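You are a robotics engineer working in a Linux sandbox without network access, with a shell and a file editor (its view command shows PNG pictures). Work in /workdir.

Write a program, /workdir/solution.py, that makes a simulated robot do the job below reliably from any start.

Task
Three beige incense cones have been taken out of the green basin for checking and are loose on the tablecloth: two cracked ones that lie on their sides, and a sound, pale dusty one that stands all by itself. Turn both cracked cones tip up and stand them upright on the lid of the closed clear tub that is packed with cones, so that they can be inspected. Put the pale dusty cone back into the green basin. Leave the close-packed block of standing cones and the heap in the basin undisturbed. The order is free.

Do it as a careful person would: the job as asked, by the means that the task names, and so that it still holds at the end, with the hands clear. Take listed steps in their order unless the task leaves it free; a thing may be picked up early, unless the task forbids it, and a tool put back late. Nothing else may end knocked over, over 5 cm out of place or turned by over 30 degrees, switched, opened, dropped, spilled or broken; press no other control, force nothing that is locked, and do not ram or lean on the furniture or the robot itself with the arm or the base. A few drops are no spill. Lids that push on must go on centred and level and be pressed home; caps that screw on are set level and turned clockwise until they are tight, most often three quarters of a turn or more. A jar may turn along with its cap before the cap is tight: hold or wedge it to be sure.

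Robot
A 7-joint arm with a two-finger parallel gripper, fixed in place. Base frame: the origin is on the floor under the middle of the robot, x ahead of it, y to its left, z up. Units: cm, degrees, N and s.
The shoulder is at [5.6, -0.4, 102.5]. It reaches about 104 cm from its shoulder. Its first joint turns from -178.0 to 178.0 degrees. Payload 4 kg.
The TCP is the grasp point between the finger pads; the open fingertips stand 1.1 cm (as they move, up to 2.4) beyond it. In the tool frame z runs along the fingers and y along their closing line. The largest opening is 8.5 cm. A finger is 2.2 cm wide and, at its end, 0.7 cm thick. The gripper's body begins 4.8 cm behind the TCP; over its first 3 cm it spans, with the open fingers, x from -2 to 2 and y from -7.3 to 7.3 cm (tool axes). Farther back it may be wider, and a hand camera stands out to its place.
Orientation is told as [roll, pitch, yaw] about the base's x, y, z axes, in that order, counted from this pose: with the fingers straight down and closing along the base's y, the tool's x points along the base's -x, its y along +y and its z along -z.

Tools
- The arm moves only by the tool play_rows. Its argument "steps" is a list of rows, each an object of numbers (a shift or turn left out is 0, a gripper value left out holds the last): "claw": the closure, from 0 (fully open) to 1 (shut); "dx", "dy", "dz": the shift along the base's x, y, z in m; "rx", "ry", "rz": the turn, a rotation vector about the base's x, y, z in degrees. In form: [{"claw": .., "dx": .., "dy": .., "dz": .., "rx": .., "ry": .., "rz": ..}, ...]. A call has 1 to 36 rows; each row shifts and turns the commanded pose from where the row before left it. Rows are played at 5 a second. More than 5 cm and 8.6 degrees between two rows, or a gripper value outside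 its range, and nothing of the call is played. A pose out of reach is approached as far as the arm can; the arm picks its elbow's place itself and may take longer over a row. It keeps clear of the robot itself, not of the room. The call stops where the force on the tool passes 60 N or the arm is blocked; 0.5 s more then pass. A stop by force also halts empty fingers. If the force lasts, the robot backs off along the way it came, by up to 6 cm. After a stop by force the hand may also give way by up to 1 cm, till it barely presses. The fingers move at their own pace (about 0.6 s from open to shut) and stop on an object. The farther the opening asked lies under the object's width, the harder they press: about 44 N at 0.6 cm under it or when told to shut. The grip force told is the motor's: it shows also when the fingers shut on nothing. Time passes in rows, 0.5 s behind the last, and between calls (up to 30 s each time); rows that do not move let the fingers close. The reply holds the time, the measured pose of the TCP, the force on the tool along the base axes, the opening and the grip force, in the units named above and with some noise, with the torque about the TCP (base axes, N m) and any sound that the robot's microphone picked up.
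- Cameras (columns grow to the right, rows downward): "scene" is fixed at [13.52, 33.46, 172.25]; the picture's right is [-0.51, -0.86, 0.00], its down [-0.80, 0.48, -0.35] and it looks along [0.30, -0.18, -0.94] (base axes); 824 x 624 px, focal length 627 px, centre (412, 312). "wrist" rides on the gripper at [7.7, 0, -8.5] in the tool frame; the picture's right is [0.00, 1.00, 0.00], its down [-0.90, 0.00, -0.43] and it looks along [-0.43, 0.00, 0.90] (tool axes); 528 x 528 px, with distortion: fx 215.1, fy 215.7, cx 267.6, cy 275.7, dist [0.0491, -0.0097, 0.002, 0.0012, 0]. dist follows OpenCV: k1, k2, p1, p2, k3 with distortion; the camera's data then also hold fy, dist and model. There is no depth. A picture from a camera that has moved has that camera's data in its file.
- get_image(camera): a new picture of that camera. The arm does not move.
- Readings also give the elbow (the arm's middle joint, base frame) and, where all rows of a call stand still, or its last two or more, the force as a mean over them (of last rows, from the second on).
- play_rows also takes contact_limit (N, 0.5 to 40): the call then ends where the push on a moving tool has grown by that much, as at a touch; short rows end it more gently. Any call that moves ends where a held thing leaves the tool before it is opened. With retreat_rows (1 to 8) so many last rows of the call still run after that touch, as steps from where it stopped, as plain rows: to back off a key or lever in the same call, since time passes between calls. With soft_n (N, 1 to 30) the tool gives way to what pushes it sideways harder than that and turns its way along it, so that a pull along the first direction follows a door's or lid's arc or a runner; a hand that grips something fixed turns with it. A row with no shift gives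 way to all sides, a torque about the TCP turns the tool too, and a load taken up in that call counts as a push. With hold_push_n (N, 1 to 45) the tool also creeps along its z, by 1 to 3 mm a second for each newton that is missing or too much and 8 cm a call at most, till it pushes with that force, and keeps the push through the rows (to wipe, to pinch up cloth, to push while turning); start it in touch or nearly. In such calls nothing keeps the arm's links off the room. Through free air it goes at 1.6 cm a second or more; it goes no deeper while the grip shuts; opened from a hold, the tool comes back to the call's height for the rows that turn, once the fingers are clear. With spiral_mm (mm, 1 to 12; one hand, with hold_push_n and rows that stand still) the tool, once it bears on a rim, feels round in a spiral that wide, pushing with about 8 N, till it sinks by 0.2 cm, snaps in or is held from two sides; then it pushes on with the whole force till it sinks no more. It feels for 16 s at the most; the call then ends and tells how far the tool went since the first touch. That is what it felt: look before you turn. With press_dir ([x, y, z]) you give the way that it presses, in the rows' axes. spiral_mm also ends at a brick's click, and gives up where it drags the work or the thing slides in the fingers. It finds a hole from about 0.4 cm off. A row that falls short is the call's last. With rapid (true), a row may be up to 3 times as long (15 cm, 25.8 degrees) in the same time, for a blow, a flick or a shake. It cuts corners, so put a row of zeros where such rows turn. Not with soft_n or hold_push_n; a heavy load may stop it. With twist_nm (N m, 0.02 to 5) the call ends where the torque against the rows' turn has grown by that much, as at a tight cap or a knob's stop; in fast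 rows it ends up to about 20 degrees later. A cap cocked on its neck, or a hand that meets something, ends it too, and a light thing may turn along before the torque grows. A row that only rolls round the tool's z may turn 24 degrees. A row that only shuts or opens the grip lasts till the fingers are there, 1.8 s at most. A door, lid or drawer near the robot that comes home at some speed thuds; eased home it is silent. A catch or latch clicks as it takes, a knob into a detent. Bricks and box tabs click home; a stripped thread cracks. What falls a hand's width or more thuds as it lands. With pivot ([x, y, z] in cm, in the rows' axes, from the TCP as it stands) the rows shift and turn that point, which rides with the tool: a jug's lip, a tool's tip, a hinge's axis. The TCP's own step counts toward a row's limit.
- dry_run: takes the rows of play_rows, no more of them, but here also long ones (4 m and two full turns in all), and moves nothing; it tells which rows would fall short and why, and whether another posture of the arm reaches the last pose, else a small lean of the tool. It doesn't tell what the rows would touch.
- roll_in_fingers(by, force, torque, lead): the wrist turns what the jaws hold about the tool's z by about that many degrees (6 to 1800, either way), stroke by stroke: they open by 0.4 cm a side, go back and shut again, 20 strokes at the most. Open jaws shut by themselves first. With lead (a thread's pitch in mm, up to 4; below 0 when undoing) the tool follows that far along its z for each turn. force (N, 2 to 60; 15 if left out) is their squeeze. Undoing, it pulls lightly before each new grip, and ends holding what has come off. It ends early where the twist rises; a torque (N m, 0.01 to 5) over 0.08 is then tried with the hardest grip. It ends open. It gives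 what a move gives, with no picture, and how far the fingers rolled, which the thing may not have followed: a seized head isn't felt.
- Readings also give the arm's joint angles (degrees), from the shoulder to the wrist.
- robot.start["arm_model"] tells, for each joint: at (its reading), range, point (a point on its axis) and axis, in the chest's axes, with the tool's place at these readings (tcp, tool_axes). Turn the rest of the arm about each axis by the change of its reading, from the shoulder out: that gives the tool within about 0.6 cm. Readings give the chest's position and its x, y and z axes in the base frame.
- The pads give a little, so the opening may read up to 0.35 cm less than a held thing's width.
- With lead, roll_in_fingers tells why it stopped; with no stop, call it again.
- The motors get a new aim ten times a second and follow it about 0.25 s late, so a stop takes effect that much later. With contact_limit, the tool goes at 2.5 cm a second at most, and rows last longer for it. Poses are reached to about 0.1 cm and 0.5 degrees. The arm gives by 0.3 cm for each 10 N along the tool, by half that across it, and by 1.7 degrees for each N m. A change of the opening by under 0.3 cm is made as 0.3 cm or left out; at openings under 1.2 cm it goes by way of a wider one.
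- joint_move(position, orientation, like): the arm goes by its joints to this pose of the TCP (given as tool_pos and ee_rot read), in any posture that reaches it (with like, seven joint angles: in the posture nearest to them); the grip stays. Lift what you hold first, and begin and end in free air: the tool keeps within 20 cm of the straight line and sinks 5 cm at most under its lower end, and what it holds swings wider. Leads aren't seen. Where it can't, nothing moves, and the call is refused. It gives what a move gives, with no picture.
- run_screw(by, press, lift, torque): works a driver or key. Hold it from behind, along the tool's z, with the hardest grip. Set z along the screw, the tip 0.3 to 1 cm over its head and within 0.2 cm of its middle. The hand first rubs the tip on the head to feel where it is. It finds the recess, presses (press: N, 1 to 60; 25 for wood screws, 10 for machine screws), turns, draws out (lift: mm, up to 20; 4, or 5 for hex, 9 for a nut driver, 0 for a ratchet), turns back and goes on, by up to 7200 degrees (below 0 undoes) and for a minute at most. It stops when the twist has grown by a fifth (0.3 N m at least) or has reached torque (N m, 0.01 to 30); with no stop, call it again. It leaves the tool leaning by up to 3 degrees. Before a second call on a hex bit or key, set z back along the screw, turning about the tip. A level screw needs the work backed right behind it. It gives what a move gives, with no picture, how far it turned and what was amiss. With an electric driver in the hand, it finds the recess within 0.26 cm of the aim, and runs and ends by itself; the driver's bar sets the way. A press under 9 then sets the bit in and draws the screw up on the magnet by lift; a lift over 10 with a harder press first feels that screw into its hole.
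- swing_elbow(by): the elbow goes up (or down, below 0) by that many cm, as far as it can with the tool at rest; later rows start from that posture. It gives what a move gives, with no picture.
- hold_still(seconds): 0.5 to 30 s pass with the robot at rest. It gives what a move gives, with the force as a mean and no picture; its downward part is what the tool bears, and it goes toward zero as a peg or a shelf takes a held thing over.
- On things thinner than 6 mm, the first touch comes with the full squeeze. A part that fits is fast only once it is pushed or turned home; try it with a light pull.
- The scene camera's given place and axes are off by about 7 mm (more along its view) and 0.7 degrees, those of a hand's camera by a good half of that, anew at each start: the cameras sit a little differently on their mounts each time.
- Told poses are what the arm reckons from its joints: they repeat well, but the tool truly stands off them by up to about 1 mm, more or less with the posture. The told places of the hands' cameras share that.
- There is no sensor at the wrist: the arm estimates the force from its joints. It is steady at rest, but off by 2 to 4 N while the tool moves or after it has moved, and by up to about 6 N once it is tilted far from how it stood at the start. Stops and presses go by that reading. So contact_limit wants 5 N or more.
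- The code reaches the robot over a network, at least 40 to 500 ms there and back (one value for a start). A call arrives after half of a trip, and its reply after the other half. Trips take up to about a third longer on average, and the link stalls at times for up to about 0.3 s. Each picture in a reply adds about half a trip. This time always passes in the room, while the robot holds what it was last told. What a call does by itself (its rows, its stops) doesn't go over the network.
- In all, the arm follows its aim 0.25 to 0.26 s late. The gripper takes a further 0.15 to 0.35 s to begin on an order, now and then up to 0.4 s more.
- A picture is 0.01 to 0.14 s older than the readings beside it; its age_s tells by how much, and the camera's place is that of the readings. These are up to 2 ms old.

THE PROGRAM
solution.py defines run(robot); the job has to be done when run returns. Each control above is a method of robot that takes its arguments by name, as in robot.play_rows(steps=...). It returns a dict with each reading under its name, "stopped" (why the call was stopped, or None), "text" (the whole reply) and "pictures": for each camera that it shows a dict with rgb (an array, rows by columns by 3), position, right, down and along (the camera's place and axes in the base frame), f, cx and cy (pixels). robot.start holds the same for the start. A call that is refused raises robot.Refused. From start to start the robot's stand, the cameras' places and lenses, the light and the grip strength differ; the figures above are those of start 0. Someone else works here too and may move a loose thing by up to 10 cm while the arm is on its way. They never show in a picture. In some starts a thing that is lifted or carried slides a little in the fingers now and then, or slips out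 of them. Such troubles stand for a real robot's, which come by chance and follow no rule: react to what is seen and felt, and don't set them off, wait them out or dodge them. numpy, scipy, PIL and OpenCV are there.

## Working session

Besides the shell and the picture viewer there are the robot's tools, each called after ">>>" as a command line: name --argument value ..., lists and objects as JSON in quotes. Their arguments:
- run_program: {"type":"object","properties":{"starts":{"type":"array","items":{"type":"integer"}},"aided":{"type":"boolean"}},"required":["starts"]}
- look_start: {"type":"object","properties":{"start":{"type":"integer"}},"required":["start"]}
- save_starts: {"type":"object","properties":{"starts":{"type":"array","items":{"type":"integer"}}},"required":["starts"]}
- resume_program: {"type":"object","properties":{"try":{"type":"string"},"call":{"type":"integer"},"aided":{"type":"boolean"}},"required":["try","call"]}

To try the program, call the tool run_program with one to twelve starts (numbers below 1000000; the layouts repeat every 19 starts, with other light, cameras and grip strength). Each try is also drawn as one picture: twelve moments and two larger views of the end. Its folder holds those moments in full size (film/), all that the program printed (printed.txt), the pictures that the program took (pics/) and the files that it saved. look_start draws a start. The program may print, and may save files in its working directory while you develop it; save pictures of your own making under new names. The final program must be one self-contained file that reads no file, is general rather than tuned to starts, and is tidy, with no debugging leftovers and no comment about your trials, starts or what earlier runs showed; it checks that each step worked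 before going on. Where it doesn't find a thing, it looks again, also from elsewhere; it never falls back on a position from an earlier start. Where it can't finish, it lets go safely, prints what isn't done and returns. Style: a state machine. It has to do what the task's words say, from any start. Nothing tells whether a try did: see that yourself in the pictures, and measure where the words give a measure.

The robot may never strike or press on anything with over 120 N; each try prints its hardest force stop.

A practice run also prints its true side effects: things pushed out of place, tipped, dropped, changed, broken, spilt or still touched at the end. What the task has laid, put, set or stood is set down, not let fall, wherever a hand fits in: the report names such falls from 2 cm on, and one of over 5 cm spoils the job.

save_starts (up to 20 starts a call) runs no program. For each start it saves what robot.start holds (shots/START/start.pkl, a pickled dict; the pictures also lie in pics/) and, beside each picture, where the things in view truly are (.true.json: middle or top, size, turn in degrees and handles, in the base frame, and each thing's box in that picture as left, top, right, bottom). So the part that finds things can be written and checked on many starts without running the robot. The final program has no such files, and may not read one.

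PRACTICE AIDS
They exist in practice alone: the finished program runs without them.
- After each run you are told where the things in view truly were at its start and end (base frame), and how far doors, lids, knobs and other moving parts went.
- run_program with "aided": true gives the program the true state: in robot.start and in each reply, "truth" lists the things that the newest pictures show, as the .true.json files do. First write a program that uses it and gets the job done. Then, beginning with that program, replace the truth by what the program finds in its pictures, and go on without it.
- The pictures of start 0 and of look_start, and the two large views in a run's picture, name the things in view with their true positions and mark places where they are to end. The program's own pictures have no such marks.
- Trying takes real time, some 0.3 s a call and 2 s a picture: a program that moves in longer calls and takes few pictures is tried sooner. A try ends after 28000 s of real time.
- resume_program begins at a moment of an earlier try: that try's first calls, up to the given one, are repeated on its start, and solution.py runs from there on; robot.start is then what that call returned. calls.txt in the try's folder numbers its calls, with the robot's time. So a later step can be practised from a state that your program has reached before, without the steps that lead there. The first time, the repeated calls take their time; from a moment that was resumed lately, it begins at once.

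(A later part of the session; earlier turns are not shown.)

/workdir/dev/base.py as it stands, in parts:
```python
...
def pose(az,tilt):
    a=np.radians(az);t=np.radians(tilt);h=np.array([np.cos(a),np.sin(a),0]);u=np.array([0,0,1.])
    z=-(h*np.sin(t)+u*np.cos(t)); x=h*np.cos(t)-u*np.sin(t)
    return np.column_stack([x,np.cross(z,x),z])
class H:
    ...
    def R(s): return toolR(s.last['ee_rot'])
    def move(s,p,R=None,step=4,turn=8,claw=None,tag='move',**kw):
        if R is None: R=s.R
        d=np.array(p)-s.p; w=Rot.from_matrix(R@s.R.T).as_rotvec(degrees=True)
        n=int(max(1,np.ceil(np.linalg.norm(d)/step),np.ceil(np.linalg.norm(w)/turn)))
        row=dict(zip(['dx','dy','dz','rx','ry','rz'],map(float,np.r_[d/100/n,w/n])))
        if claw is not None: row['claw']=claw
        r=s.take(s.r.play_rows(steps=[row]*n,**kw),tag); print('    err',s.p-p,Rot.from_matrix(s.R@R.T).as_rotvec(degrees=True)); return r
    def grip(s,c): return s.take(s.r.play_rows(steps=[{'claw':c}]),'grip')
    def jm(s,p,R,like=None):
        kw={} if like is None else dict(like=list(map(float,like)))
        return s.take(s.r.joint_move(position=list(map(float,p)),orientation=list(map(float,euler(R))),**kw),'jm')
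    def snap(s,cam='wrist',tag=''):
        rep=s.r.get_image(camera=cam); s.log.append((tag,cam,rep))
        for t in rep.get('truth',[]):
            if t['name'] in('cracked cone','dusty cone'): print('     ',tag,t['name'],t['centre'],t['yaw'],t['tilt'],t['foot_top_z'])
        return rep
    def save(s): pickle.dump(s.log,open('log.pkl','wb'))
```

>>> run_program --starts '[0]' --aided true

```text
start 0: the program ran to its end; ended at 47 s after 50 calls; force stops 0; side effects: none; picture: runs/002_start0/film.png
truly, at the start (base frame, cm): cracked cone middle [55.9, 13.3, 76.6], turned -44.0 degrees; tub lid middle [63.6, 2.9, 81.7], turned -45.0 degrees; cracked cone middle [56.0, 20.4, 76.6], turned -71.0 degrees; dusty cone middle [45.2, 17.0, 78.1], turned -45.0 degrees; basin middle [33.8, 35.4, 80.6], turned -45.0 degrees; incense cone middle [59.5, 2.9, 78.3], turned -40.0 degrees; incense cone middle [37.1, 25.9, 79.0], turned -105.0 degrees; broken cone middle [34.4, 24.2, 78.3], turned 89.0 degrees; incense cone middle [60.9, 4.2, 78.3], turned 120.0 degrees; incense cone middle [60.9, 1.5, 78.3], turned 0.0 degrees; broken cone middle [33.5, 25.6, 78.5], turned 35.0 degrees; incense cone middle [34.7, 25.5, 78.2], turned -149.0 degrees; incense cone middle [62.3, 5.6, 78.3], turned -80.0 degrees; incense cone middle [38.8, 27.2, 77.8], turned -174.0 degrees; incense cone middle [32.7, 24.7, 77.9], turned 59.0 degrees; incense cone middle [62.3, 2.9, 78.3], turned 160.0 degrees
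truly, at the end (base frame, cm): cracked cone middle [53.6, 9.2, 76.6], turned 167.0 degrees; tub lid middle [63.6, 2.9, 81.7], turned -45.0 degrees; cracked cone middle [56.0, 20.4, 76.6], turned -71.0 degrees; dusty cone middle [45.2, 17.0, 78.1], turned -45.0 degrees; basin middle [33.8, 35.4, 80.6], turned -45.0 degrees; incense cone middle [62.2, 0.2, 78.3], turned 40.0 degrees; incense cone middle [60.9, 1.5, 78.3], turned 0.0 degrees; incense cone middle [63.6, -1.2, 78.3], turned 80.0 degrees; incense cone middle [59.5, 2.9, 78.3], turned -40.0 degrees; packed tub middle [63.6, 2.9, 78.9], turned -45.0 degrees; incense cone middle [63.6, 1.5, 78.3], turned -160.0 degrees; incense cone middle [62.2, 2.9, 78.3], turned 160.0 degrees; incense cone middle [64.9, 0.2, 78.3], turned -120.0 degrees; incense cone middle [60.9, 4.2, 78.3], turned 120.0 degrees; incense cone middle [65.0, 2.9, 78.3], turned 0.0 degrees; incense cone middle [63.6, 4.3, 78.3], turned -40.0 degrees
truly, parts that move: scale tare button slides from 0 (shut) to 2 (open) mm: -0 at the start, -0 to -0 on the way, -0 at the end
3.6, 9.2, 76.6] 167.0 101 [74.9, 78.4]
      c8 cracked cone [56.0, 20.4, 76.6] -71.0 100 [75.1, 78.0]
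      c8 dusty cone [45.2, 17.0, 78.1] -45.0 0 [76.0, 80.1]
move 41.7 [61.45, 2.03, 84.51] [0.7, 79.1, -119.5] F [0.9, 1.6, 1.9] gap 0.0 35.1 [-66.6, 88.9, -63.3, 97.6, -22.3, 31.1, 124.5] None []
    err [-0.05  0.03  0.01] [ 0.02 -0.17 -0.19]
      c9 cracked cone [53.6, 9.2, 76.6] 167.0 101 [74.9, 78.4]
      c9 cracked cone [56.0, 20.4, 76.6] -71.0 100 [75.1, 78.0]
      c9 dusty cone [45.2, 17.0, 78.1] -45.0 0 [76.0, 80.1]
move 43.6 [61.51, 2.05, 83.65] [0.8, 79.3, -119.4] F [1.8, 1.8, 3.6] gap 0.0 33.4 [-66.5, 90.1, -63.0, 97.0, -21.7, 31.2, 125.0] stopped in row 1: the force on the tool changed by as much as was asked; the commanded pose now lies on the row's line, as far along as the tool got []
    err [0.01 0.05 1.35] [ 0.19 -0.28 -0.19]
clock: 43.6
tool_pos: [61.51, 2.05, 83.65]
ee_rot: [0.8, 79.3, -119.4]
force: [1.8, 1.8, 3.6]
moment: [-0.47, 0.15, -0.04]
finger_gap: 0.0
gripper_force: 33.4
joint angles: [-66.5, 90.1, -63.0, 97.0, -21.7, 31.2, 125.0]
elbow: [21.91, -39.0, 102.99]
joints allow a turn about the tool's z of: [330.0, -120.0]
chest position: [0.0, 0.03, 102.49]
chest axes: [[1.0, 0.0, 0.0], [0.0, 1.0, 0.0], [0.0, 0.0, 1.0]]
stopped in row 1: the force on the tool changed by as much as was asked; the commanded pose now lies on the row's line, as far along as the tool got
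      c10 cracked cone [53.6, 9.2, 76.6] 167.0 101 [74.9, 78.4]
      c10 cracked cone [56.0, 20.4, 76.6] -71.0 100 [75.1, 78.0]
      c10 dusty cone [45.2, 17.0, 78.1] -45.0 0 [76.0, 80.1]
      c10 cracked cone [53.6, 9.2, 76.6] 167.0 101 [74.9, 78.4]
      c10 cracked cone [56.0, 20.4, 76.6] -71.0 100 [75.1, 78.0]
      c10 dusty cone [45.2, 17.0, 78.1] -45.0 0 [76.0, 80.1]
grip 45.5 [61.57, 2.01, 83.65] [0.7, 79.3, -119.4] F [1.5, 1.9, 3.3] gap 3.8 0.1 [-66.5, 90.1, -63.0, 96.8, -21.7, 31.3, 124.9] None []
      c11 cracked cone [53.6, 9.2, 76.6] 167.0 101 [74.9, 78.4]
      c11 cracked cone [56.0, 20.4, 76.6] -71.0 100 [75.1, 78.0]
      c11 dusty cone [45.2, 17.0, 78.1] -45.0 0 [76.0, 80.1]
move 47.0 [59.05, -2.23, 86.57] [0.8, 78.7, -119.4] F [1.9, 2.4, 1.3] gap 3.8 0.0 [-71.8, 84.9, -62.4, 97.9, -21.1, 37.1, 122.0] None []
    err [-0.07  0.01 -0.03] [-0.34  0.01 -0.18]
      c12 cracked cone [53.6, 9.2, 76.6] 167.0 101 [74.9, 78.4]
      c12 cracked cone [56.0, 20.4, 76.6] -71.0 100 [75.1, 78.0]
      c12 dusty cone [45.2, 17.0, 78.1] -45.0 0 [76.0, 80.1]
```

```bash
cd /workdir; ls runs/002_start0 runs/002_start0/pics | head -40; grep -v "dusty\|20.4" runs/002_start0/printed.txt | cut -c1-220 | head -120
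```

```text
runs/002_start0:
calls.txt
film
film.png
log.pkl
pics
printed.txt
solution.py

runs/002_start0/pics:
000_scene.json
000_scene.png
000_wrist.json
000_wrist.png
002_wrist.json
002_wrist.png
005_wrist.json
005_wrist.png
007_wrist.json
007_wrist.png
010_wrist.json
010_wrist.png
012_wrist.json
012_wrist.png
013_scene.json
013_scene.png
015_wrist.json
015_wrist.png
017_wrist.json
017_wrist.png
019_wrist.json
019_wrist.png
022_wrist.json
022_wrist.png
024_wrist.json
024_wrist.png
026_wrist.json
026_wrist.png
029_wrist.json
029_wrist.png
<class 'list'> 16
jm 4.0 [49.98, 11.98, 99.99] [-0.1, 0.0, -45.0] F [0.2, -0.7, -0.5] gap 8.52 0.0 [3.7, 23.4, -16.8, 86.7, 7.1, 71.0, 113.5] None []
clock: 4.0
tool_pos: [49.98, 11.98, 99.99]
ee_rot: [-0.1, 0.0, -45.0]
force: [0.2, -0.7, -0.5]
moment: [0.11, 0.08, 0.07]
finger_gap: 8.52
gripper_force: 0.0
joint angles: [3.7, 23.4, -16.8, 86.7, 7.1, 71.0, 113.5]
elbow: [22.61, 0.52, 141.19]
chest position: [0.0, 0.03, 102.49]
chest axes: [[1.0, 0.0, 0.0], [0.0, 1.0, 0.0], [0.0, 0.0, 1.0]]
      s0 cracked cone [55.9, 13.3, 76.6] -44.0 101 [75.3, 78.0]
taken dict_keys(['stopped', 'text', 'taken', 'truth', 'pictures'])
move 6.2 [55.98, 12.02, 95.08] [-0.1, -0.1, -45.0] F [1.0, 0.0, -1.4] gap 8.52 0.0 [4.1, 33.3, -15.7, 80.0, 9.3, 68.0, 114.2] None []
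    err [-0.02  0.02  0.08] [-0.14  0.   -0.  ]
clock: 6.2
tool_pos: [55.98, 12.02, 95.08]
ee_rot: [-0.1, -0.1, -45.0]
force: [1.0, 0.0, -1.4]
moment: [-0.06, 0.18, 0.04]
finger_gap: 8.52
gripper_force: 0.0
joint angles: [4.1, 33.3, -15.7, 80.0, 9.3, 68.0, 114.2]
elbow: [28.89, 1.09, 137.71]
joints allow a turn about the tool's z of: [340.0, -100.0]
chest position: [0.0, 0.03, 102.49]
chest axes: [[1.0, 0.0, 0.0], [0.0, 1.0, 0.0], [0.0, 0.0, 1.0]]
      s1 cracked cone [55.9, 13.3, 76.6] -44.0 101 [75.3, 78.0]
move 9.1 [50.04, 12.04, 94.95] [0.3, 0.1, -90.0] F [0.3, 0.2, -0.5] gap 8.52 0.1 [10.8, 25.2, -6.3, 92.9, 3.1, 61.7, 72.0] None []
    err [ 0.04  0.04 -0.05] [ 0.1 -0.3 -0. ]
      s2 cracked cone [55.9, 13.3, 76.6] -44.0 101 [75.3, 78.0]
move 11.3 [48.0, 10.01, 92.01] [-0.1, 0.1, -135.1] F [2.4, 0.5, 0.9] gap 8.52 0.2 [17.0, 24.2, 5.5, 100.5, -2.9, 55.4, 34.5] None []
    err [0.   0.01 0.01] [ 0.14 -0.   -0.1 ]
      s3 cracked cone [55.9, 13.3, 76.6] -44.0 101 [75.3, 78.0]
move 13.6 [52.06, 7.99, 91.95] [-0.2, -0.2, -179.8] F [0.3, 0.1, -0.4] gap 8.52 0.0 [20.3, 28.8, 16.1, 93.7, -9.2, 58.9, -1.1] None []
    err [ 0.06 -0.01 -0.05] [0.2 0.2 0.2]
      s4 cracked cone [55.9, 13.3, 76.6] -44.0 101 [75.3, 78.0]
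      sc cracked cone [55.9, 13.3, 76.6] -44.0 101 [75.3, 78.0]
grip 15.8 [52.04, 7.99, 91.98] [-0.2, -0.1, -179.6] F [0.2, -0.1, -0.2] gap 6.04 0.2 [20.3, 28.7, 16.0, 93.8, -9.1, 58.9, -1.0] None []
      g0.3 cracked cone [55.9, 13.3, 76.6] -44.0 101 [75.3, 78.0]
grip 17.4 [52.04, 7.99, 91.99] [-0.2, -0.1, -179.6] F [0.4, 0.0, -0.4] gap 4.24 0.1 [20.3, 28.7, 16.0, 93.8, -9.1, 58.9, -1.0] None []
      g0.5 cracked cone [55.9, 13.3, 76.6] -44.0 101 [75.3, 78.0]
grip 19.1 [52.03, 7.99, 91.98] [-0.2, -0.1, -179.6] F [0.3, 0.1, -0.4] gap 3.44 0.1 [20.3, 28.7, 16.0, 93.8, -9.1, 58.9, -1.0] None []
      g0.6 cracked cone [55.9, 13.3, 76.6] -44.0 101 [75.3, 78.0]
grip 20.6 [52.03, 7.99, 91.98] [-0.2, -0.1, -179.6] F [0.2, -0.1, -0.3] gap 2.52 0.0 [20.3, 28.7, 16.0, 93.8, -9.1, 58.9, -1.0] None []
      g0.7 cracked cone [55.9, 13.3, 76.6] -44.0 101 [75.3, 78.0]
grip 22.3 [52.04, 7.99, 91.98] [-0.2, -0.1, -179.6] F [0.3, 0.1, -0.2] gap 0.0 32.8 [20.3, 28.7, 16.0, 93.8, -9.1, 58.9, -1.0] None []
      g1 cracked cone [55.9, 13.3, 76.6] -44.0 101 [75.3, 78.0]
grip 24.1 [52.03, 7.99, 91.98] [-0.2, -0.1, -179.6] F [0.4, 0.0, -0.3] gap 3.8 0.1 [20.3, 28.7, 16.0, 93.8, -9.1, 58.9, -1.0] None []
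      g0.55 cracked cone [55.9, 13.3, 76.6] -44.0 101 [75.3, 78.0]
move 26.6 [55.63, 13.12, 84.64] [0.0, -22.0, -135.0] F [0.9, -0.3, -1.0] gap 3.8 0.0 [23.3, 53.1, 7.1, 64.2, 4.1, 82.6, 25.6] None []
    err [-0.06  0.03  0.04] [0. 0. 0.]
      c1 cracked cone [55.9, 13.3, 76.6] -44.0 101 [75.3, 78.0]
move 27.8 [55.79, 13.06, 81.18] [0.3, -22.2, -135.3] F [1.6, 0.1, -1.5] gap 3.8 0.0 [23.3, 55.9, 7.0, 65.3, 4.2, 78.9, 24.8] None []
    err [ 0.1  -0.03  0.08] [-0.34 -0.05 -0.19]
      c2 cracked cone [55.9, 13.3, 76.6] -44.0 101 [75.3, 78.0]
move 30.3 [55.67, 13.12, 78.55] [0.1, -21.9, -135.1] F [0.9, -0.8, -0.1] gap 3.8 0.1 [23.8, 57.8, 7.8, 66.5, 3.1, 75.7, 25.2] stopped in row 1: the force on the tool changed by as much as was asked; the commanded pose no
    err [-0.02  0.03  1.15] [ 0.01 -0.14 -0.06]
clock: 30.3
tool_pos: [55.67, 13.12, 78.55]
ee_rot: [0.1, -21.9, -135.1]
force: [0.9, -0.8, -0.1]
moment: [0.13, 0.29, 0.1]
finger_gap: 3.8
gripper_force: 0.1
joint angles: [23.8, 57.8, 7.8, 66.5, 3.1, 75.7, 25.2]
elbow: [38.89, 13.89, 124.8]
joints allow a turn about the tool's z of: [240.0, -180.0]
chest position: [0.0, 0.03, 102.49]
chest axes: [[1.0, 0.0, 0.0], [0.0, 1.0, 0.0], [0.0, 0.0, 1.0]]
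stopped in row 1: the force on the tool changed by as much as was asked; the commanded pose now lies on the row's line, as far along as the tool got
      c3 cracked cone [55.9, 13.3, 76.6] -44.0 101 [75.3, 78.0]
      c3 cracked cone [55.9, 13.3, 76.6] -44.0 101 [75.3, 78.0]
move 31.9 [55.67, 13.12, 78.89] [0.2, -21.9, -135.2] F [1.4, -1.1, -1.6] gap 3.8 0.1 [23.8, 57.5, 7.9, 66.6, 3.2, 75.9, 25.1] None []
    err [0.   0.   0.04] [-0.06 -0.2  -0.13]
      c4 cracked cone [55.9, 13.3, 76.6] -44.0 101 [75.3, 78.0]
grip 33.5 [55.73, 13.18, 79.08] [0.2, -21.9, -135.2] F [2.1, 0.1, 1.4] gap 1.92 43.6 [23.8, 57.4, 7.9, 66.3, 3.2, 76.2, 25.1] None []
clock: 33.5
tool_pos: [55.73, 13.18, 79.08]
ee_rot: [0.2, -21.9, -135.2]
force: [2.1, 0.1, 1.4]
mean force: [1.75, -0.43, 0.03]
moment: [-0.12, 0.37, -0.04]
finger_gap: 1.92
gripper_force: 43.6
joint angles: [23.8, 57.4, 7.9, 66.3, 3.2, 76.2, 25.1]
elbow: [38.69, 13.8, 125.1]
joints allow a turn about the tool's z of: [240.0, -180.0]
chest position: [0.0, 0.03, 102.49]
chest axes: [[1.0, 0.0, 0.0001], [0.0, 1.0, 0.0], [-0.0001, 0.0, 1.0]]
      c5 cracked cone [55.9, 13.3, 76.7] -44.0 101 [75.3, 78.0]
move 34.8 [55.67, 13.09, 81.85] [-0.3, -22.0, -134.5] F [1.9, -0.7, -2.0] gap 0.0 35.5 [23.5, 55.2, 7.6, 65.4, 3.5, 79.5, 26.1] stopped in row 1: the held thing left the tool; the commanded pose is now the measured one [
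    err [-0.06 -0.09 -0.23] [0.2  0.2  0.39]
      c6 cracked cone [53.6, 9.2, 76.6] 167.0 101 [74.9, 78.4]
move 36.4 [55.67, 13.1, 90.86] [0.0, -22.0, -134.8] F [1.9, -0.2, -2.5] gap 0.0 35.4 [23.5, 49.4, 7.6, 59.9, 4.2, 90.6, 27.0] None []
    err [0.   0.01 0.01] [0.  0.  0.2]
      c7 cracked cone [53.6, 9.2, 76.6] 167.0 101 [74.9, 78.4]
move 40.1 [60.99, 2.96, 87.94] [-1.7, 79.0, -121.4] F [1.1, 1.6, 1.8] gap 0.0 35.7 [-66.7, 84.9, -64.9, 100.3, -24.4, 30.2, 122.3] None []
    err [-0.01 -0.04 -0.06] [0.17 0.28 0.27]
      c8 cracked cone [53.6, 9.2, 76.6] 167.0 101 [74.9, 78.4]
      c8 cracked cone [53.6, 9.2, 76.6] 167.0 101 [74.9, 78.4]
move 41.7 [61.45, 2.03, 84.51] [0.7, 79.1, -119.5] F [0.9, 1.6, 1.9] gap 0.0 35.1 [-66.6, 88.9, -63.3, 97.6, -22.3, 31.1, 124.5] None []
    err [-0.05  0.03  0.01] [ 0.02 -0.17 -0.19]
      c9 cracked cone [53.6, 9.2, 76.6] 167.0 101 [74.9, 78.4]
move 43.6 [61.51, 2.05, 83.65] [0.8, 79.3, -119.4] F [1.8, 1.8, 3.6] gap 0.0 33.4 [-66.5, 90.1, -63.0, 97.0, -21.7, 31.2, 125.0] stopped in row 1: the force on the tool changed by as much as was asked; the commanded pose
    err [0.01 0.05 1.35] [ 0.19 -0.28 -0.19]
clock: 43.6
tool_pos: [61.51, 2.05, 83.65]
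ee_rot: [0.8, 79.3, -119.4]
force: [1.8, 1.8, 3.6]
moment: [-0.47, 0.15, -0.04]
finger_gap: 0.0
gripper_force: 33.4
joint angles: [-66.5, 90.1, -63.0, 97.0, -21.7, 31.2, 125.0]
elbow: [21.91, -39.0, 102.99]
joints allow a turn about the tool's z of: [330.0, -120.0]
chest position: [0.0, 0.03, 102.49]
chest axes: [[1.0, 0.0, 0.0], [0.0, 1.0, 0.0], [0.0, 0.0, 1.0]]
```

View /workdir/runs/002_start0/film.png

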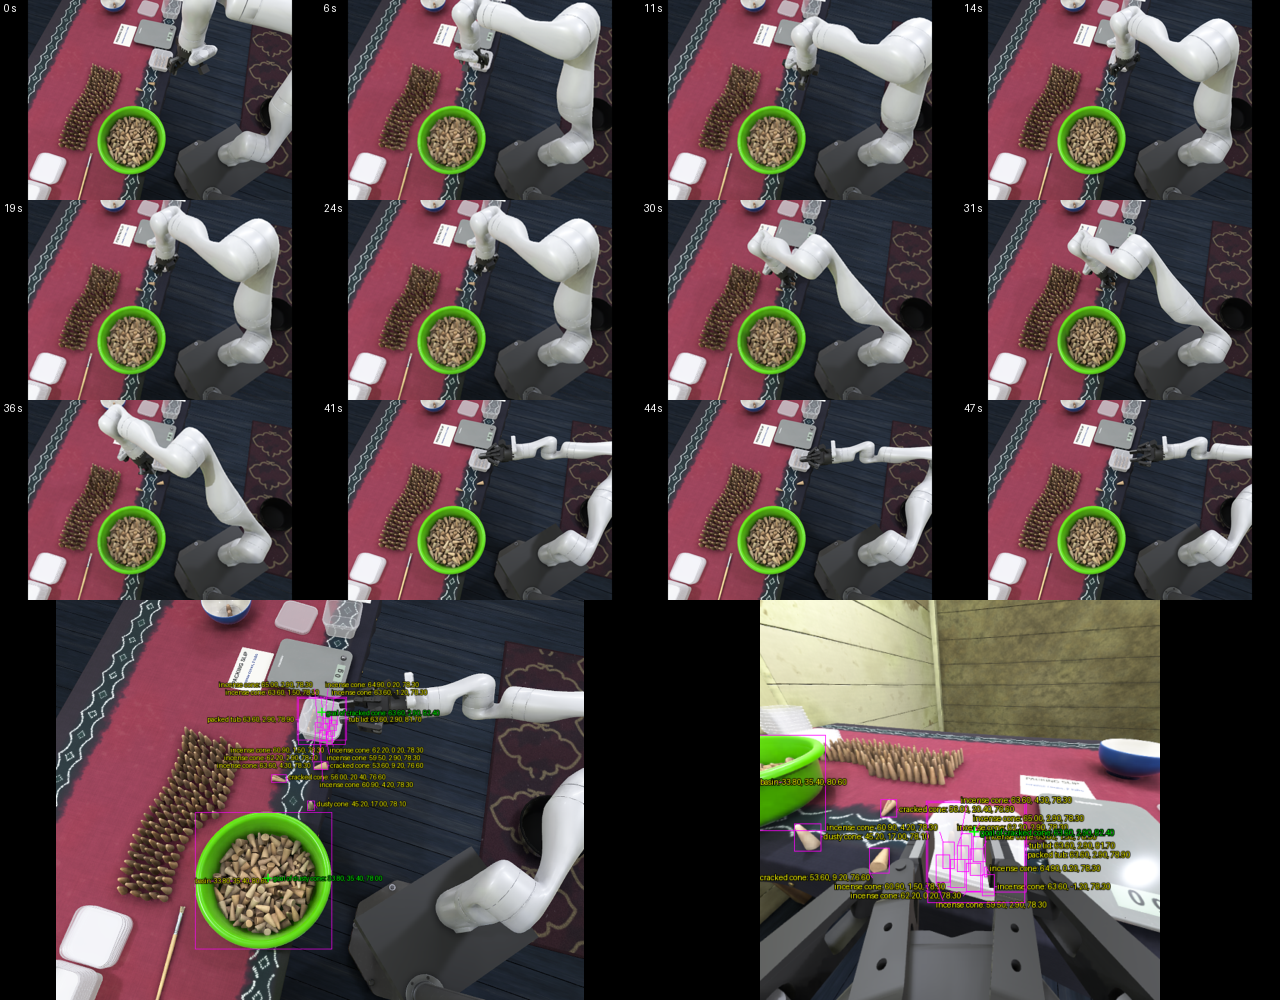

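```bash
cd /workdir; cat > sheet.py <<'E'
import sys,pickle,cv2,numpy as np
def sheet(ims,cols,out):
    while len(ims)%cols: ims.append(np.zeros_like(ims[0]))
    cv2.imwrite(out,np.vstack([np.hstack(ims[i:i+cols]) for i in range(0,len(ims),cols)]))
if __name__=='__main__':
    L=pickle.load(open(sys.argv[1]+'/log.pkl','rb')); tags=sys.argv[2].split(','); crop=eval(sys.argv[3]) if len(sys.argv)>3 else None
    cols=int(sys.argv[4]) if len(sys.argv)>4 else 3
    ims=[]
    for tag,cam,rep in L:
        if cam=='wrist' and (tag in tags or tags==['all']):
            im=rep['pictures'][cam]['rgb'][...,::-1].copy()
            if crop: x,y,w,h,k=crop; im=cv2.resize(im[y:y+h,x:x+w],None,fx=k,fy=k,interpolation=cv2.INTER_CUBIC)
            cv2.putText(im,tag,(5,20),0,.7,(0,255,255),2); ims.append(im)
    sheet(ims,cols,'v/a.jpg')
E
python3 sheet.py runs/002_start0 s1,s2,s3,c1,c2,c4,c5,c6,c9; cat runs/002_start0/calls.txt | head -40 | cut -c1-200
```

```text
1 4.0 s joint_move
2 4.2 s get_image
3 6.2 s play_rows
4 6.4 s get_image
5 9.1 s play_rows
6 9.3 s get_image
7 11.3 s play_rows
8 11.6 s get_image
9 13.6 s play_rows
10 13.8 s get_image
11 14.1 s get_image
12 15.8 s play_rows
13 16.0 s get_image
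14 17.4 s play_rows
15 17.6 s get_image
16 19.1 s play_rows
17 19.3 s get_image
18 20.6 s play_rows
19 20.9 s get_image
20 22.3 s play_rows
21 22.5 s get_image
22 24.1 s play_rows
23 24.4 s get_image
24 26.6 s play_rows
25 26.8 s get_image
26 27.8 s play_rows
27 28.0 s get_image
28 30.3 s play_rows
29 30.5 s get_image
30 30.8 s get_image
31 31.9 s play_rows
32 32.1 s get_image
33 33.5 s play_rows
34 33.8 s get_image
35 34.8 s play_rows
36 35.0 s get_image
37 36.4 s play_rows
38 36.6 s get_image
39 40.1 s play_rows
40 40.4 s get_image
```

View /workdir/v/a.jpg

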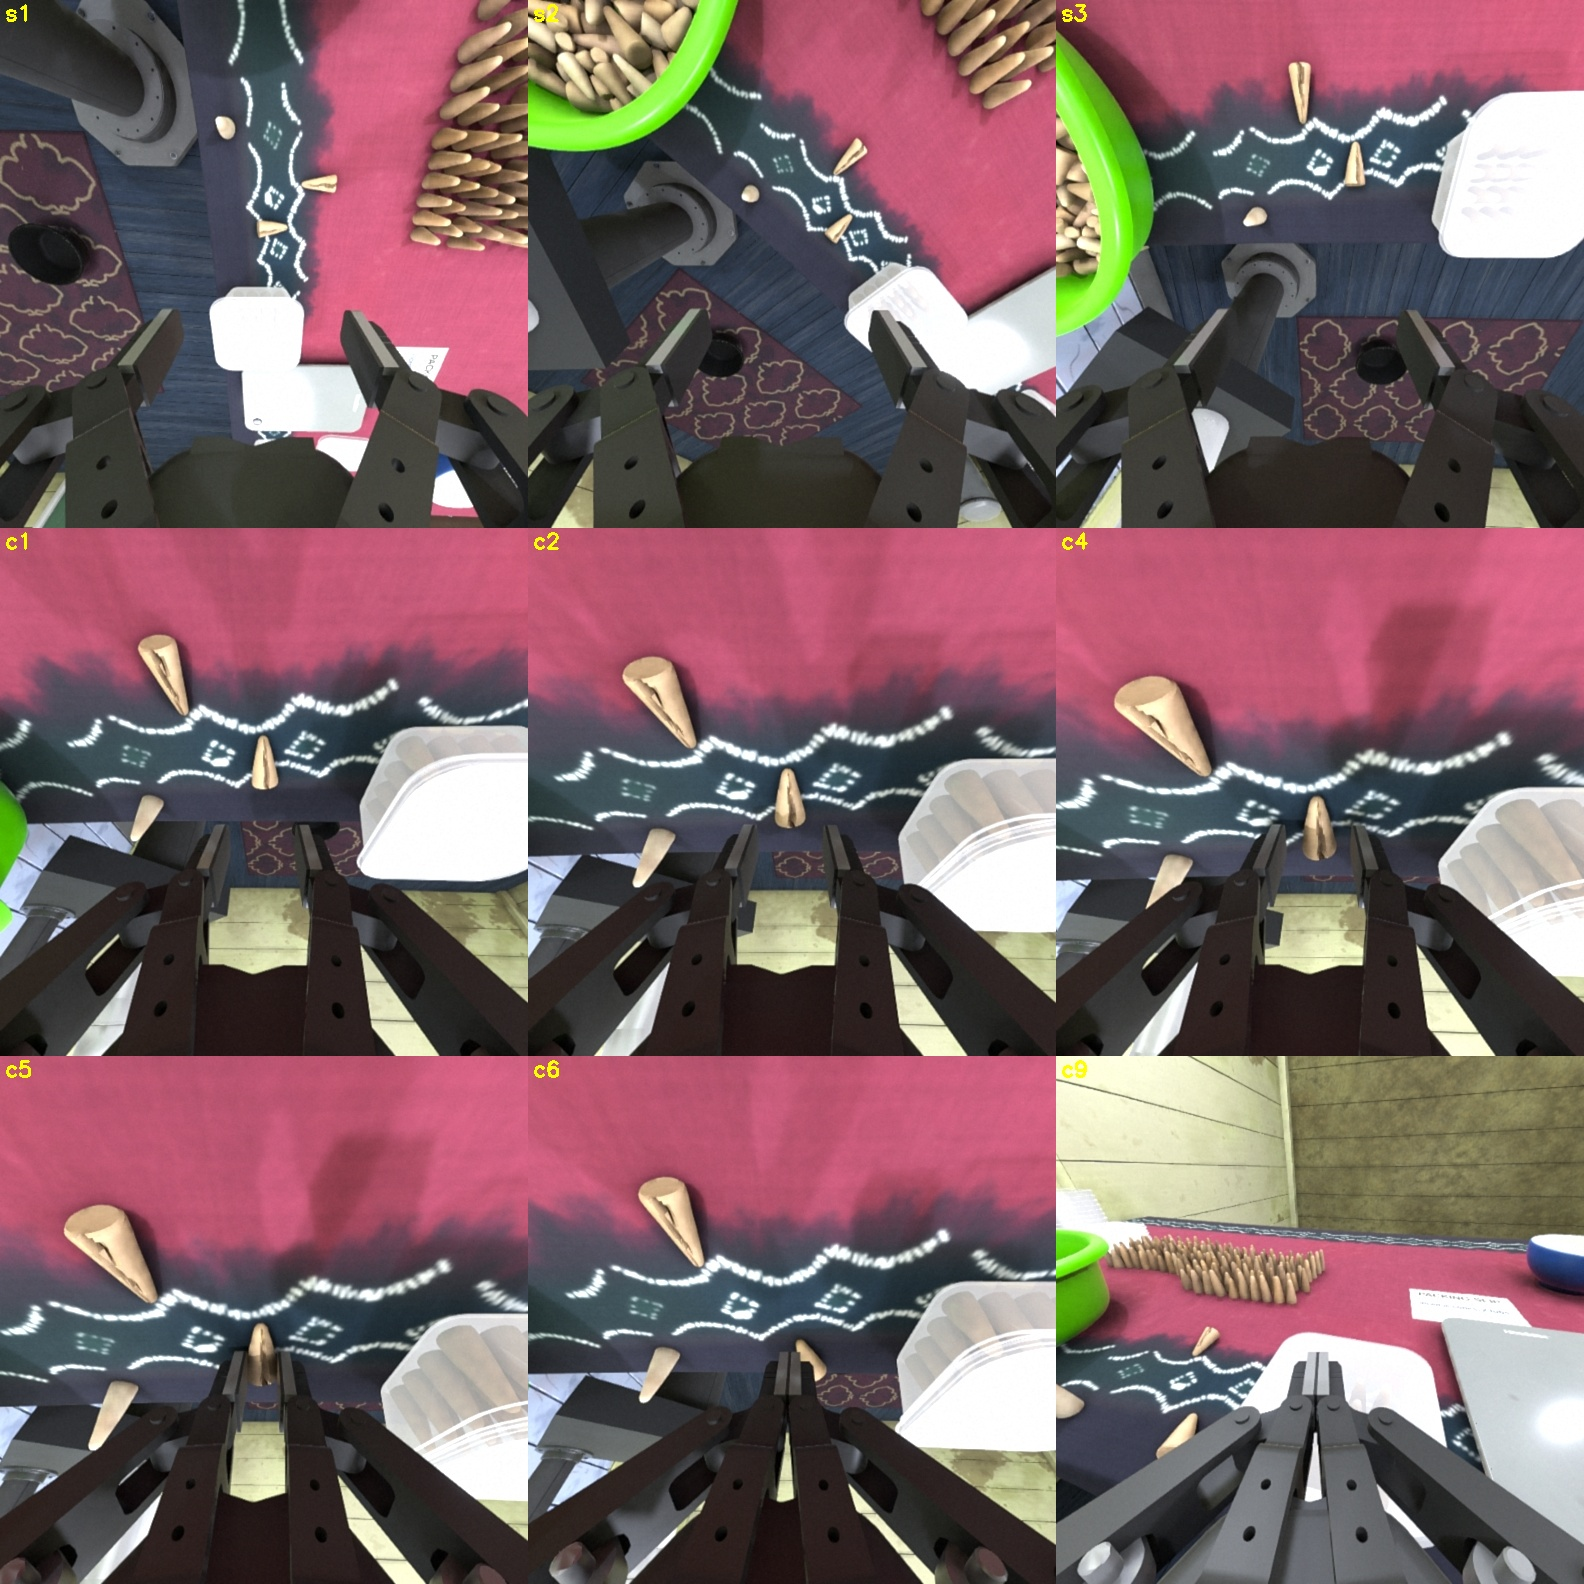

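```bash
cd /workdir; cat > dev/e2.py <<'E'
def run(robot):
    h=H(robot)
    try: go(h,robot)
    finally: h.save()
def one(h,tag,C,az,L,t,us,lat,p):
    d=np.array([np.cos(np.radians(az)),np.sin(np.radians(az)),0]); a=d*np.cos(.19)-np.array([0,0,np.sin(.19)])
    B=np.array(C)-a*L/2; R=pose(az,t)
    Q=B+a*us
    P=Q+1.1*R[:,0]; ztcp=76.12+2.4*np.cos(np.radians(t))+1.1*np.sin(np.radians(t))
    P=P+R[:,2]*(ztcp-P[2])/R[2,2]
    print('base in tool',R.T@(B-P))
    h.move(P+[0,0,12],R,claw=.6)
    h.move(P+[0,0,4],R); h.snap(tag=tag+'pre')
    h.move(P+[0,0,.7],R)
    h.move(P+[0,0,-.6],R,step=.2,contact_limit=6,tag='touch')
    h.move(P,R); h.snap(tag=tag+'at')
    h.grip(1); h.snap(tag=tag+'grip')
    h.move(P+[0,0,2],R,step=1); h.snap(tag=tag+'lift')
    h.move(P+[0,0,12],R); h.snap(tag=tag+'up')
    R2=pose(45,-p); G=np.array([63.6,2.9,82.1])-np.array([1,1,0])*.707*2.5+np.array([1,-1,0])*.707*lat
    P2=G-R2@(R.T@(B-P))
    h.move(P2+[0,0,6],R2); h.snap(tag=tag+'turned'); h.snap('scene',tag+'turned')
    h.move(P2+[0,0,1.2],R2); h.snap(tag=tag+'low')
    h.move(P2+[0,0,-.4],R2,step=.15,contact_limit=5,tag='touch');h.snap(tag=tag+'down')
    h.grip(.62); h.snap(tag=tag+'open')
    h.move(h.p-R2[:,2]*4+[0,0,1],R2,step=1.5); h.snap(tag=tag+'back')
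    h.move(h.p+[0,0,10],R2);h.snap(tag=tag+'off')
def go(h,robot):
    h.jm([50,12,100],pose(45,0),like=[-15,30,0,90,0,60,30])
    one(h,'A',[55.9,13.3,76.6],45,3.6,5,-.3,2.6,82)
    h.jm([50,15,95],pose(225,0),like=[-15,30,0,90,0,60,170])
    one(h,'B',[56.0,20.4,76.6],221,3.7,8,.3,-2.6,82)
E
cat dev/base.py dev/e2.py > solution.py
```

```text
(no output)
```

>>> run_program --starts '[0]' --aided true

```text
start 0: the program ran to its end; ended at 71 s after 54 calls; force stops 0; side effects: none; picture: runs/003_start0/film.png
truly, at the start (base frame, cm): cracked cone middle [55.9, 13.3, 76.6], turned -44.0 degrees; tub lid middle [63.6, 2.9, 81.7], turned -45.0 degrees; cracked cone middle [56.0, 20.4, 76.6], turned -71.0 degrees; dusty cone middle [45.2, 17.0, 78.1], turned -45.0 degrees; basin middle [33.8, 35.4, 80.6], turned -45.0 degrees; incense cone middle [59.5, 2.9, 78.3], turned -40.0 degrees; incense cone middle [37.1, 25.9, 79.0], turned -105.0 degrees; broken cone middle [34.4, 24.2, 78.3], turned 89.0 degrees; incense cone middle [60.9, 4.2, 78.3], turned 120.0 degrees; incense cone middle [60.9, 1.5, 78.3], turned 0.0 degrees; broken cone middle [33.5, 25.6, 78.5], turned 35.0 degrees; incense cone middle [34.7, 25.5, 78.2], turned -149.0 degrees; incense cone middle [62.3, 5.6, 78.3], turned -80.0 degrees; incense cone middle [38.8, 27.2, 77.8], turned -174.0 degrees; incense cone middle [32.7, 24.7, 77.9], turned 59.0 degrees; incense cone middle [62.3, 2.9, 78.3], turned 160.0 degrees
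truly, at the end (base frame, cm): cracked cone middle [63.2, -1.2, 83.9], turned -58.0 degrees; tub lid middle [63.6, 2.9, 81.7], turned -45.0 degrees; cracked cone middle [59.6, 2.9, 83.9], turned -172.0 degrees; dusty cone middle [45.2, 17.0, 78.1], turned -45.0 degrees; basin middle [33.8, 35.4, 80.6], turned -45.0 degrees; incense cone middle [59.5, 2.9, 78.3], turned -40.0 degrees; incense cone middle [60.9, 1.5, 78.3], turned 0.0 degrees; incense cone middle [62.2, 0.2, 78.3], turned 40.0 degrees; packed tub middle [63.6, 2.9, 78.9], turned -45.0 degrees; incense cone middle [60.9, 4.3, 78.3], turned 120.0 degrees; incense cone middle [62.2, 2.9, 78.3], turned 160.0 degrees; incense cone middle [63.6, -1.2, 78.3], turned 80.0 degrees; incense cone middle [63.6, 1.5, 78.3], turned -160.0 degrees; incense cone middle [65.0, 0.2, 78.3], turned -120.0 degrees; incense cone middle [62.2, 5.7, 78.3], turned -80.0 degrees; incense cone middle [63.6, 4.3, 78.3], turned -40.0 degrees
Bup dusty cone [45.2, 17.0, 78.1] -45.0 0 [76.0, 80.1]
move 59.3 [58.86, 1.86, 89.78] [-0.4, 82.1, -135.1] F [0.6, 2.9, 2.5] gap 1.64 43.7 [-76.9, 95.9, -75.5, 118.2, -28.0, 2.8, 130.5] None []
    err [0.07 0.09 0.03] [ 0.11 -0.03  0.3 ]
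      Bturned cracked cone [63.2, -1.2, 83.9] -58.0 0 [82.1, 85.7]
      Bturned cracked cone [60.2, 3.3, 89.8] -170.0 12 [87.7, 91.9]
      Bturned dusty cone [45.2, 17.0, 78.1] -45.0 0 [76.0, 80.1]
      Bturned cracked cone [60.2, 3.3, 89.8] -170.0 12 [87.7, 91.9]
      Bturned dusty cone [45.2, 17.0, 78.1] -45.0 0 [76.0, 80.1]
move 61.8 [58.79, 1.79, 84.98] [0.8, 81.9, -134.4] F [0.8, 1.8, 2.2] gap 1.64 44.3 [-77.5, 101.9, -71.9, 116.2, -23.5, 3.5, 133.0] None []
    err [-0.    0.02  0.03] [-0.15 -0.01 -0.19]
      Blow cracked cone [63.2, -1.2, 83.9] -58.0 0 [82.1, 85.7]
      Blow cracked cone [60.2, 3.2, 85.0] -171.0 12 [82.9, 87.1]
      Blow dusty cone [45.2, 17.0, 78.1] -45.0 0 [76.0, 80.1]
touch 64.9 [58.75, 1.8, 83.99] [1.8, 82.3, -133.3] F [1.4, 1.5, 3.4] gap 1.64 44.2 [-77.8, 103.5, -71.2, 115.4, -22.3, 4.2, 133.5] stopped in row 11: the force on the tool changed by as much as was asked; the commanded pose now lies on the row's line, as far along as the tool got []
    err [-0.04  0.03  0.64] [ 0.04 -0.39 -0.08]
      Bdown cracked cone [63.2, -1.2, 83.9] -58.0 0 [82.0, 85.7]
      Bdown cracked cone [60.1, 3.2, 84.0] -171.0 11 [82.0, 86.1]
      Bdown dusty cone [45.2, 17.0, 78.1] -45.0 0 [76.0, 80.1]
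grip 66.6 [58.75, 1.81, 83.98] [0.1, 81.8, -135.0] F [0.5, 1.9, 2.0] gap 3.28 0.1 [-77.6, 102.9, -71.2, 115.6, -22.5, 3.8, 133.1] None []
      Bopen cracked cone [63.2, -1.2, 83.9] -58.0 0 [82.1, 85.7]
      Bopen cracked cone [59.6, 2.9, 83.9] -172.0 0 [82.1, 85.8]
      Bopen dusty cone [45.2, 17.0, 78.1] -45.0 0 [76.0, 80.1]
move 68.2 [55.94, -0.95, 85.51] [-0.7, 82.3, -135.4] F [1.9, 1.3, 1.8] gap 3.28 0.0 [-83.1, 98.8, -69.3, 117.3, -22.4, 9.4, 131.4] None []
    err [-0.01  0.04 -0.03] [ 0.28 -0.15  0.29]
      Bback cracked cone [63.2, -1.2, 83.9] -58.0 0 [82.1, 85.7]
      Bback cracked cone [59.6, 2.9, 83.9] -172.0 0 [82.1, 85.8]
      Bback dusty cone [45.2, 17.0, 78.1] -45.0 0 [76.0, 80.1]
move 70.5 [56.01, -0.95, 95.43] [-0.3, 81.9, -135.5] F [1.4, 2.1, 1.3] gap 3.28 0.0 [-83.0, 86.6, -78.2, 121.6, -27.6, 7.2, 121.9] None []
    err [ 0.07  0.   -0.08] [-0.04  0.1  -0.2 ]
      Boff cracked cone [59.6, 2.9, 83.9] -172.0 0 [82.1, 85.8]
      Boff dusty cone [45.2, 17.0, 78.1] -45.0 0 [76.0, 80.1]
```

```bash
cd /workdir; grep -v "dusty\|20.4, 76.6\|  err" runs/003_start0/printed.txt | cut -c1-150 | head -48; python3 sheet.py runs/003_start0 Aat,Agrip,Aup,Aturned,Adown,Aback,Bat,Bgrip,Bup,Bturned,Bdown,Bback "(184,200,160,160,2.5)" 3;  cp v/a.jpg v/b.jpg; python3 sheet.py runs/003_start0 Aturned,Aoff,Bpre,Bturned,Bdown,Boff
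```

```text
jm 6.6 [50.0, 12.01, 100.03] [-0.2, -0.1, -134.9] F [0.7, 0.1, -0.9] gap 8.52 0.0 [2.5, 23.7, -18.6, 86.4, 7.7, 71.2, 23.0] None []
base in tool [-0.8   0.    1.74]
move 8.4 [55.25, 12.74, 90.56] [0.1, -4.9, -134.9] F [0.5, 0.1, -0.8] gap 3.44 0.0 [7.0, 38.2, -15.4, 80.4, 12.7, 67.4, 20.1] None []
move 9.5 [55.4, 12.7, 82.64] [0.1, -4.9, -134.9] F [0.5, 0.3, 0.3] gap 3.44 0.0 [7.7, 44.3, -13.9, 85.2, 14.4, 56.6, 18.4] None []
      Apre cracked cone [55.9, 13.3, 76.6] -44.0 101 [75.3, 78.0]
move 10.9 [55.33, 12.7, 79.33] [0.1, -5.0, -135.3] F [0.4, 0.4, 0.0] gap 3.44 0.0 [8.2, 47.2, -13.0, 86.6, 15.1, 52.5, 17.3] None []
touch 13.1 [55.34, 12.71, 78.4] [0.0, -5.0, -135.3] F [-0.6, 0.2, 2.0] gap 3.44 0.1 [8.3, 48.0, -12.9, 86.9, 15.3, 51.4, 17.2] stopped in row 7: the f
move 14.0 [55.28, 12.75, 78.65] [0.1, -5.0, -134.8] F [0.5, 0.0, -0.3] gap 3.44 0.0 [8.3, 47.7, -13.0, 87.0, 15.4, 51.5, 17.5] None []
      Aat cracked cone [55.9, 13.3, 76.6] -44.0 101 [75.3, 78.0]
grip 15.8 [55.29, 12.74, 78.64] [0.1, -5.0, -134.8] F [0.7, 0.0, -0.1] gap 2.12 43.6 [8.3, 47.7, -13.0, 87.0, 15.4, 51.5, 17.5] None []
      Agrip cracked cone [55.9, 13.3, 76.6] -45.0 101 [75.3, 78.0]
move 17.3 [55.34, 12.78, 80.62] [0.1, -5.0, -134.8] F [0.3, 0.2, -0.6] gap 2.12 43.5 [8.0, 46.0, -13.5, 86.2, 14.9, 54.0, 18.0] None []
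      Alift cracked cone [56.0, 13.3, 78.6] -45.0 101 [77.2, 80.0]
move 19.7 [55.31, 12.68, 90.48] [-0.3, -5.0, -135.2] F [1.1, -0.1, -1.6] gap 2.12 43.5 [6.9, 38.5, -15.1, 80.0, 12.1, 67.7, 20.4] None []
      Aup cracked cone [55.9, 13.2, 88.5] -45.0 101 [87.1, 89.8]
move 23.0 [62.56, -1.89, 89.2] [0.4, 81.8, -134.4] F [1.4, 2.3, 1.3] gap 2.08 43.9 [-76.2, 97.5, -78.4, 108.4, 9.7, 11.2, 92.9] None []
      Aturned cracked cone [64.0, -0.6, 89.9] -72.0 20 [87.7, 92.1]
      Aturned cracked cone [64.0, -0.6, 89.9] -72.0 20 [87.7, 92.0]
move 25.6 [62.51, -1.8, 84.4] [-0.4, 82.3, -135.7] F [0.7, 2.5, 1.9] gap 2.08 43.7 [-76.7, 104.2, -76.1, 106.4, 13.1, 11.9, 96.3] None []
      Alow cracked cone [63.9, -0.5, 85.1] -53.0 24 [83.0, 87.2]
touch 28.7 [62.53, -1.89, 83.52] [0.3, 82.0, -134.7] F [1.8, 2.1, 3.7] gap 2.08 43.4 [-76.7, 105.0, -75.7, 105.5, 13.7, 12.8, 96.7] stopped in row 10:
      Adown cracked cone [63.9, -0.6, 84.2] -52.0 24 [82.1, 86.3]
grip 30.2 [62.52, -1.88, 83.51] [0.1, 82.1, -134.9] F [1.7, 2.2, 2.9] gap 3.2 0.1 [-76.7, 105.0, -75.7, 105.5, 13.7, 12.8, 96.7] None []
      Aopen cracked cone [63.2, -1.2, 83.9] -58.0 0 [82.1, 85.7]
move 31.9 [59.69, -4.63, 85.05] [0.4, 82.0, -134.6] F [1.3, 1.7, 2.5] gap 3.2 0.1 [-82.3, 102.8, -75.8, 107.6, 13.4, 16.5, 95.9] None []
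      Aback cracked cone [63.2, -1.2, 83.9] -58.0 0 [82.1, 85.7]
move 34.4 [59.7, -4.6, 95.0] [0.1, 81.9, -134.9] F [0.8, 1.2, 1.3] gap 3.2 0.0 [-81.8, 90.7, -82.0, 111.4, 8.1, 15.1, 87.5] None []
      Aoff cracked cone [63.2, -1.2, 83.9] -58.0 0 [82.1, 85.7]
jm 40.3 [50.04, 14.99, 94.96] [0.1, -0.2, 44.9] F [0.3, 0.0, -0.7] gap 3.2 0.0 [-16.7, 39.6, -60.7, 89.7, 35.6, 71.9, 175.1] None []
base in tool [-1.4  -0.    1.91]
move 42.1 [56.15, 20.47, 90.65] [-0.1, -7.8, 41.1] F [0.3, 0.1, 0.6] gap 3.52 0.1 [-11.0, 47.5, -59.2, 86.1, 44.2, 63.1, 166.1] None []
move 43.5 [56.07, 20.56, 82.65] [0.0, -8.1, 41.1] F [0.4, -0.1, -0.2] gap 3.52 0.1 [-9.2, 52.9, -53.8, 91.7, 50.5, 53.0, 161.2] None []
      Bpre cracked cone [63.2, -1.2, 83.9] -58.0 0 [82.1, 85.7]
move 44.7 [56.12, 20.45, 79.32] [0.0, -8.1, 41.1] F [0.2, -0.6, 0.9] gap 3.52 0.0 [-8.2, 55.5, -51.1, 93.0, 53.3, 49.3, 159.1] None []
touch 47.2 [56.05, 20.58, 78.51] [0.0, -7.8, 40.8] F [-0.5, 0.6, 1.4] gap 3.12 0.3 [-7.5, 56.1, -50.3, 93.0, 53.9, 48.7, 158.3] stopped in row 7: the 
move 48.6 [56.18, 20.43, 78.59] [0.0, -7.8, 40.8] F [1.1, -0.3, 0.3] gap 3.44 0.0 [-7.7, 56.1, -50.4, 92.9, 53.8, 48.9, 158.6] None []
      Bat cracked cone [63.2, -1.2, 83.9] -58.0 0 [82.1, 85.7]
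grip 50.5 [56.18, 20.43, 78.6] [0.0, -7.8, 40.8] F [0.9, -0.2, 0.4] gap 1.64 43.8 [-7.7, 56.1, -50.4, 92.9, 53.8, 48.9, 158.6] None []
      Bgrip cracked cone [63.2, -1.2, 83.9] -58.0 0 [82.1, 85.7]
      Bgrip cracked cone [56.1, 20.2, 76.6] -61.0 101 [75.0, 78.2]
move 52.1 [56.18, 20.52, 80.61] [0.0, -8.1, 41.1] F [0.5, 1.0, -0.6] gap 1.64 43.7 [-8.5, 54.5, -52.1, 92.4, 52.1, 50.7, 160.1] None []
      Blift cracked cone [63.2, -1.2, 83.9] -58.0 0 [82.1, 85.7]
      Blift cracked cone [56.1, 20.4, 78.6] -61.0 102 [77.0, 80.2]
move 53.7 [56.07, 20.49, 90.69] [0.1, -8.1, 41.2] F [0.7, -0.9, -0.1] gap 1.64 43.5 [-11.3, 47.2, -59.0, 86.5, 43.8, 62.5, 166.3] None []
      Bup cracked cone [63.2, -1.2, 83.9] -58.0 0 [82.1, 85.7]
      Bup cracked cone [56.0, 20.3, 88.7] -61.0 102 [87.1, 90.3]
move 59.3 [58.86, 1.86, 89.78] [-0.4, 82.1, -135.1] F [0.6, 2.9, 2.5] gap 1.64 43.7 [-76.9, 95.9, -75.5, 118.2, -28.0, 2.8, 130.5] None []
      Bturned cracked cone [63.2, -1.2, 83.9] -58.0 0 [82.1, 85.7]
```

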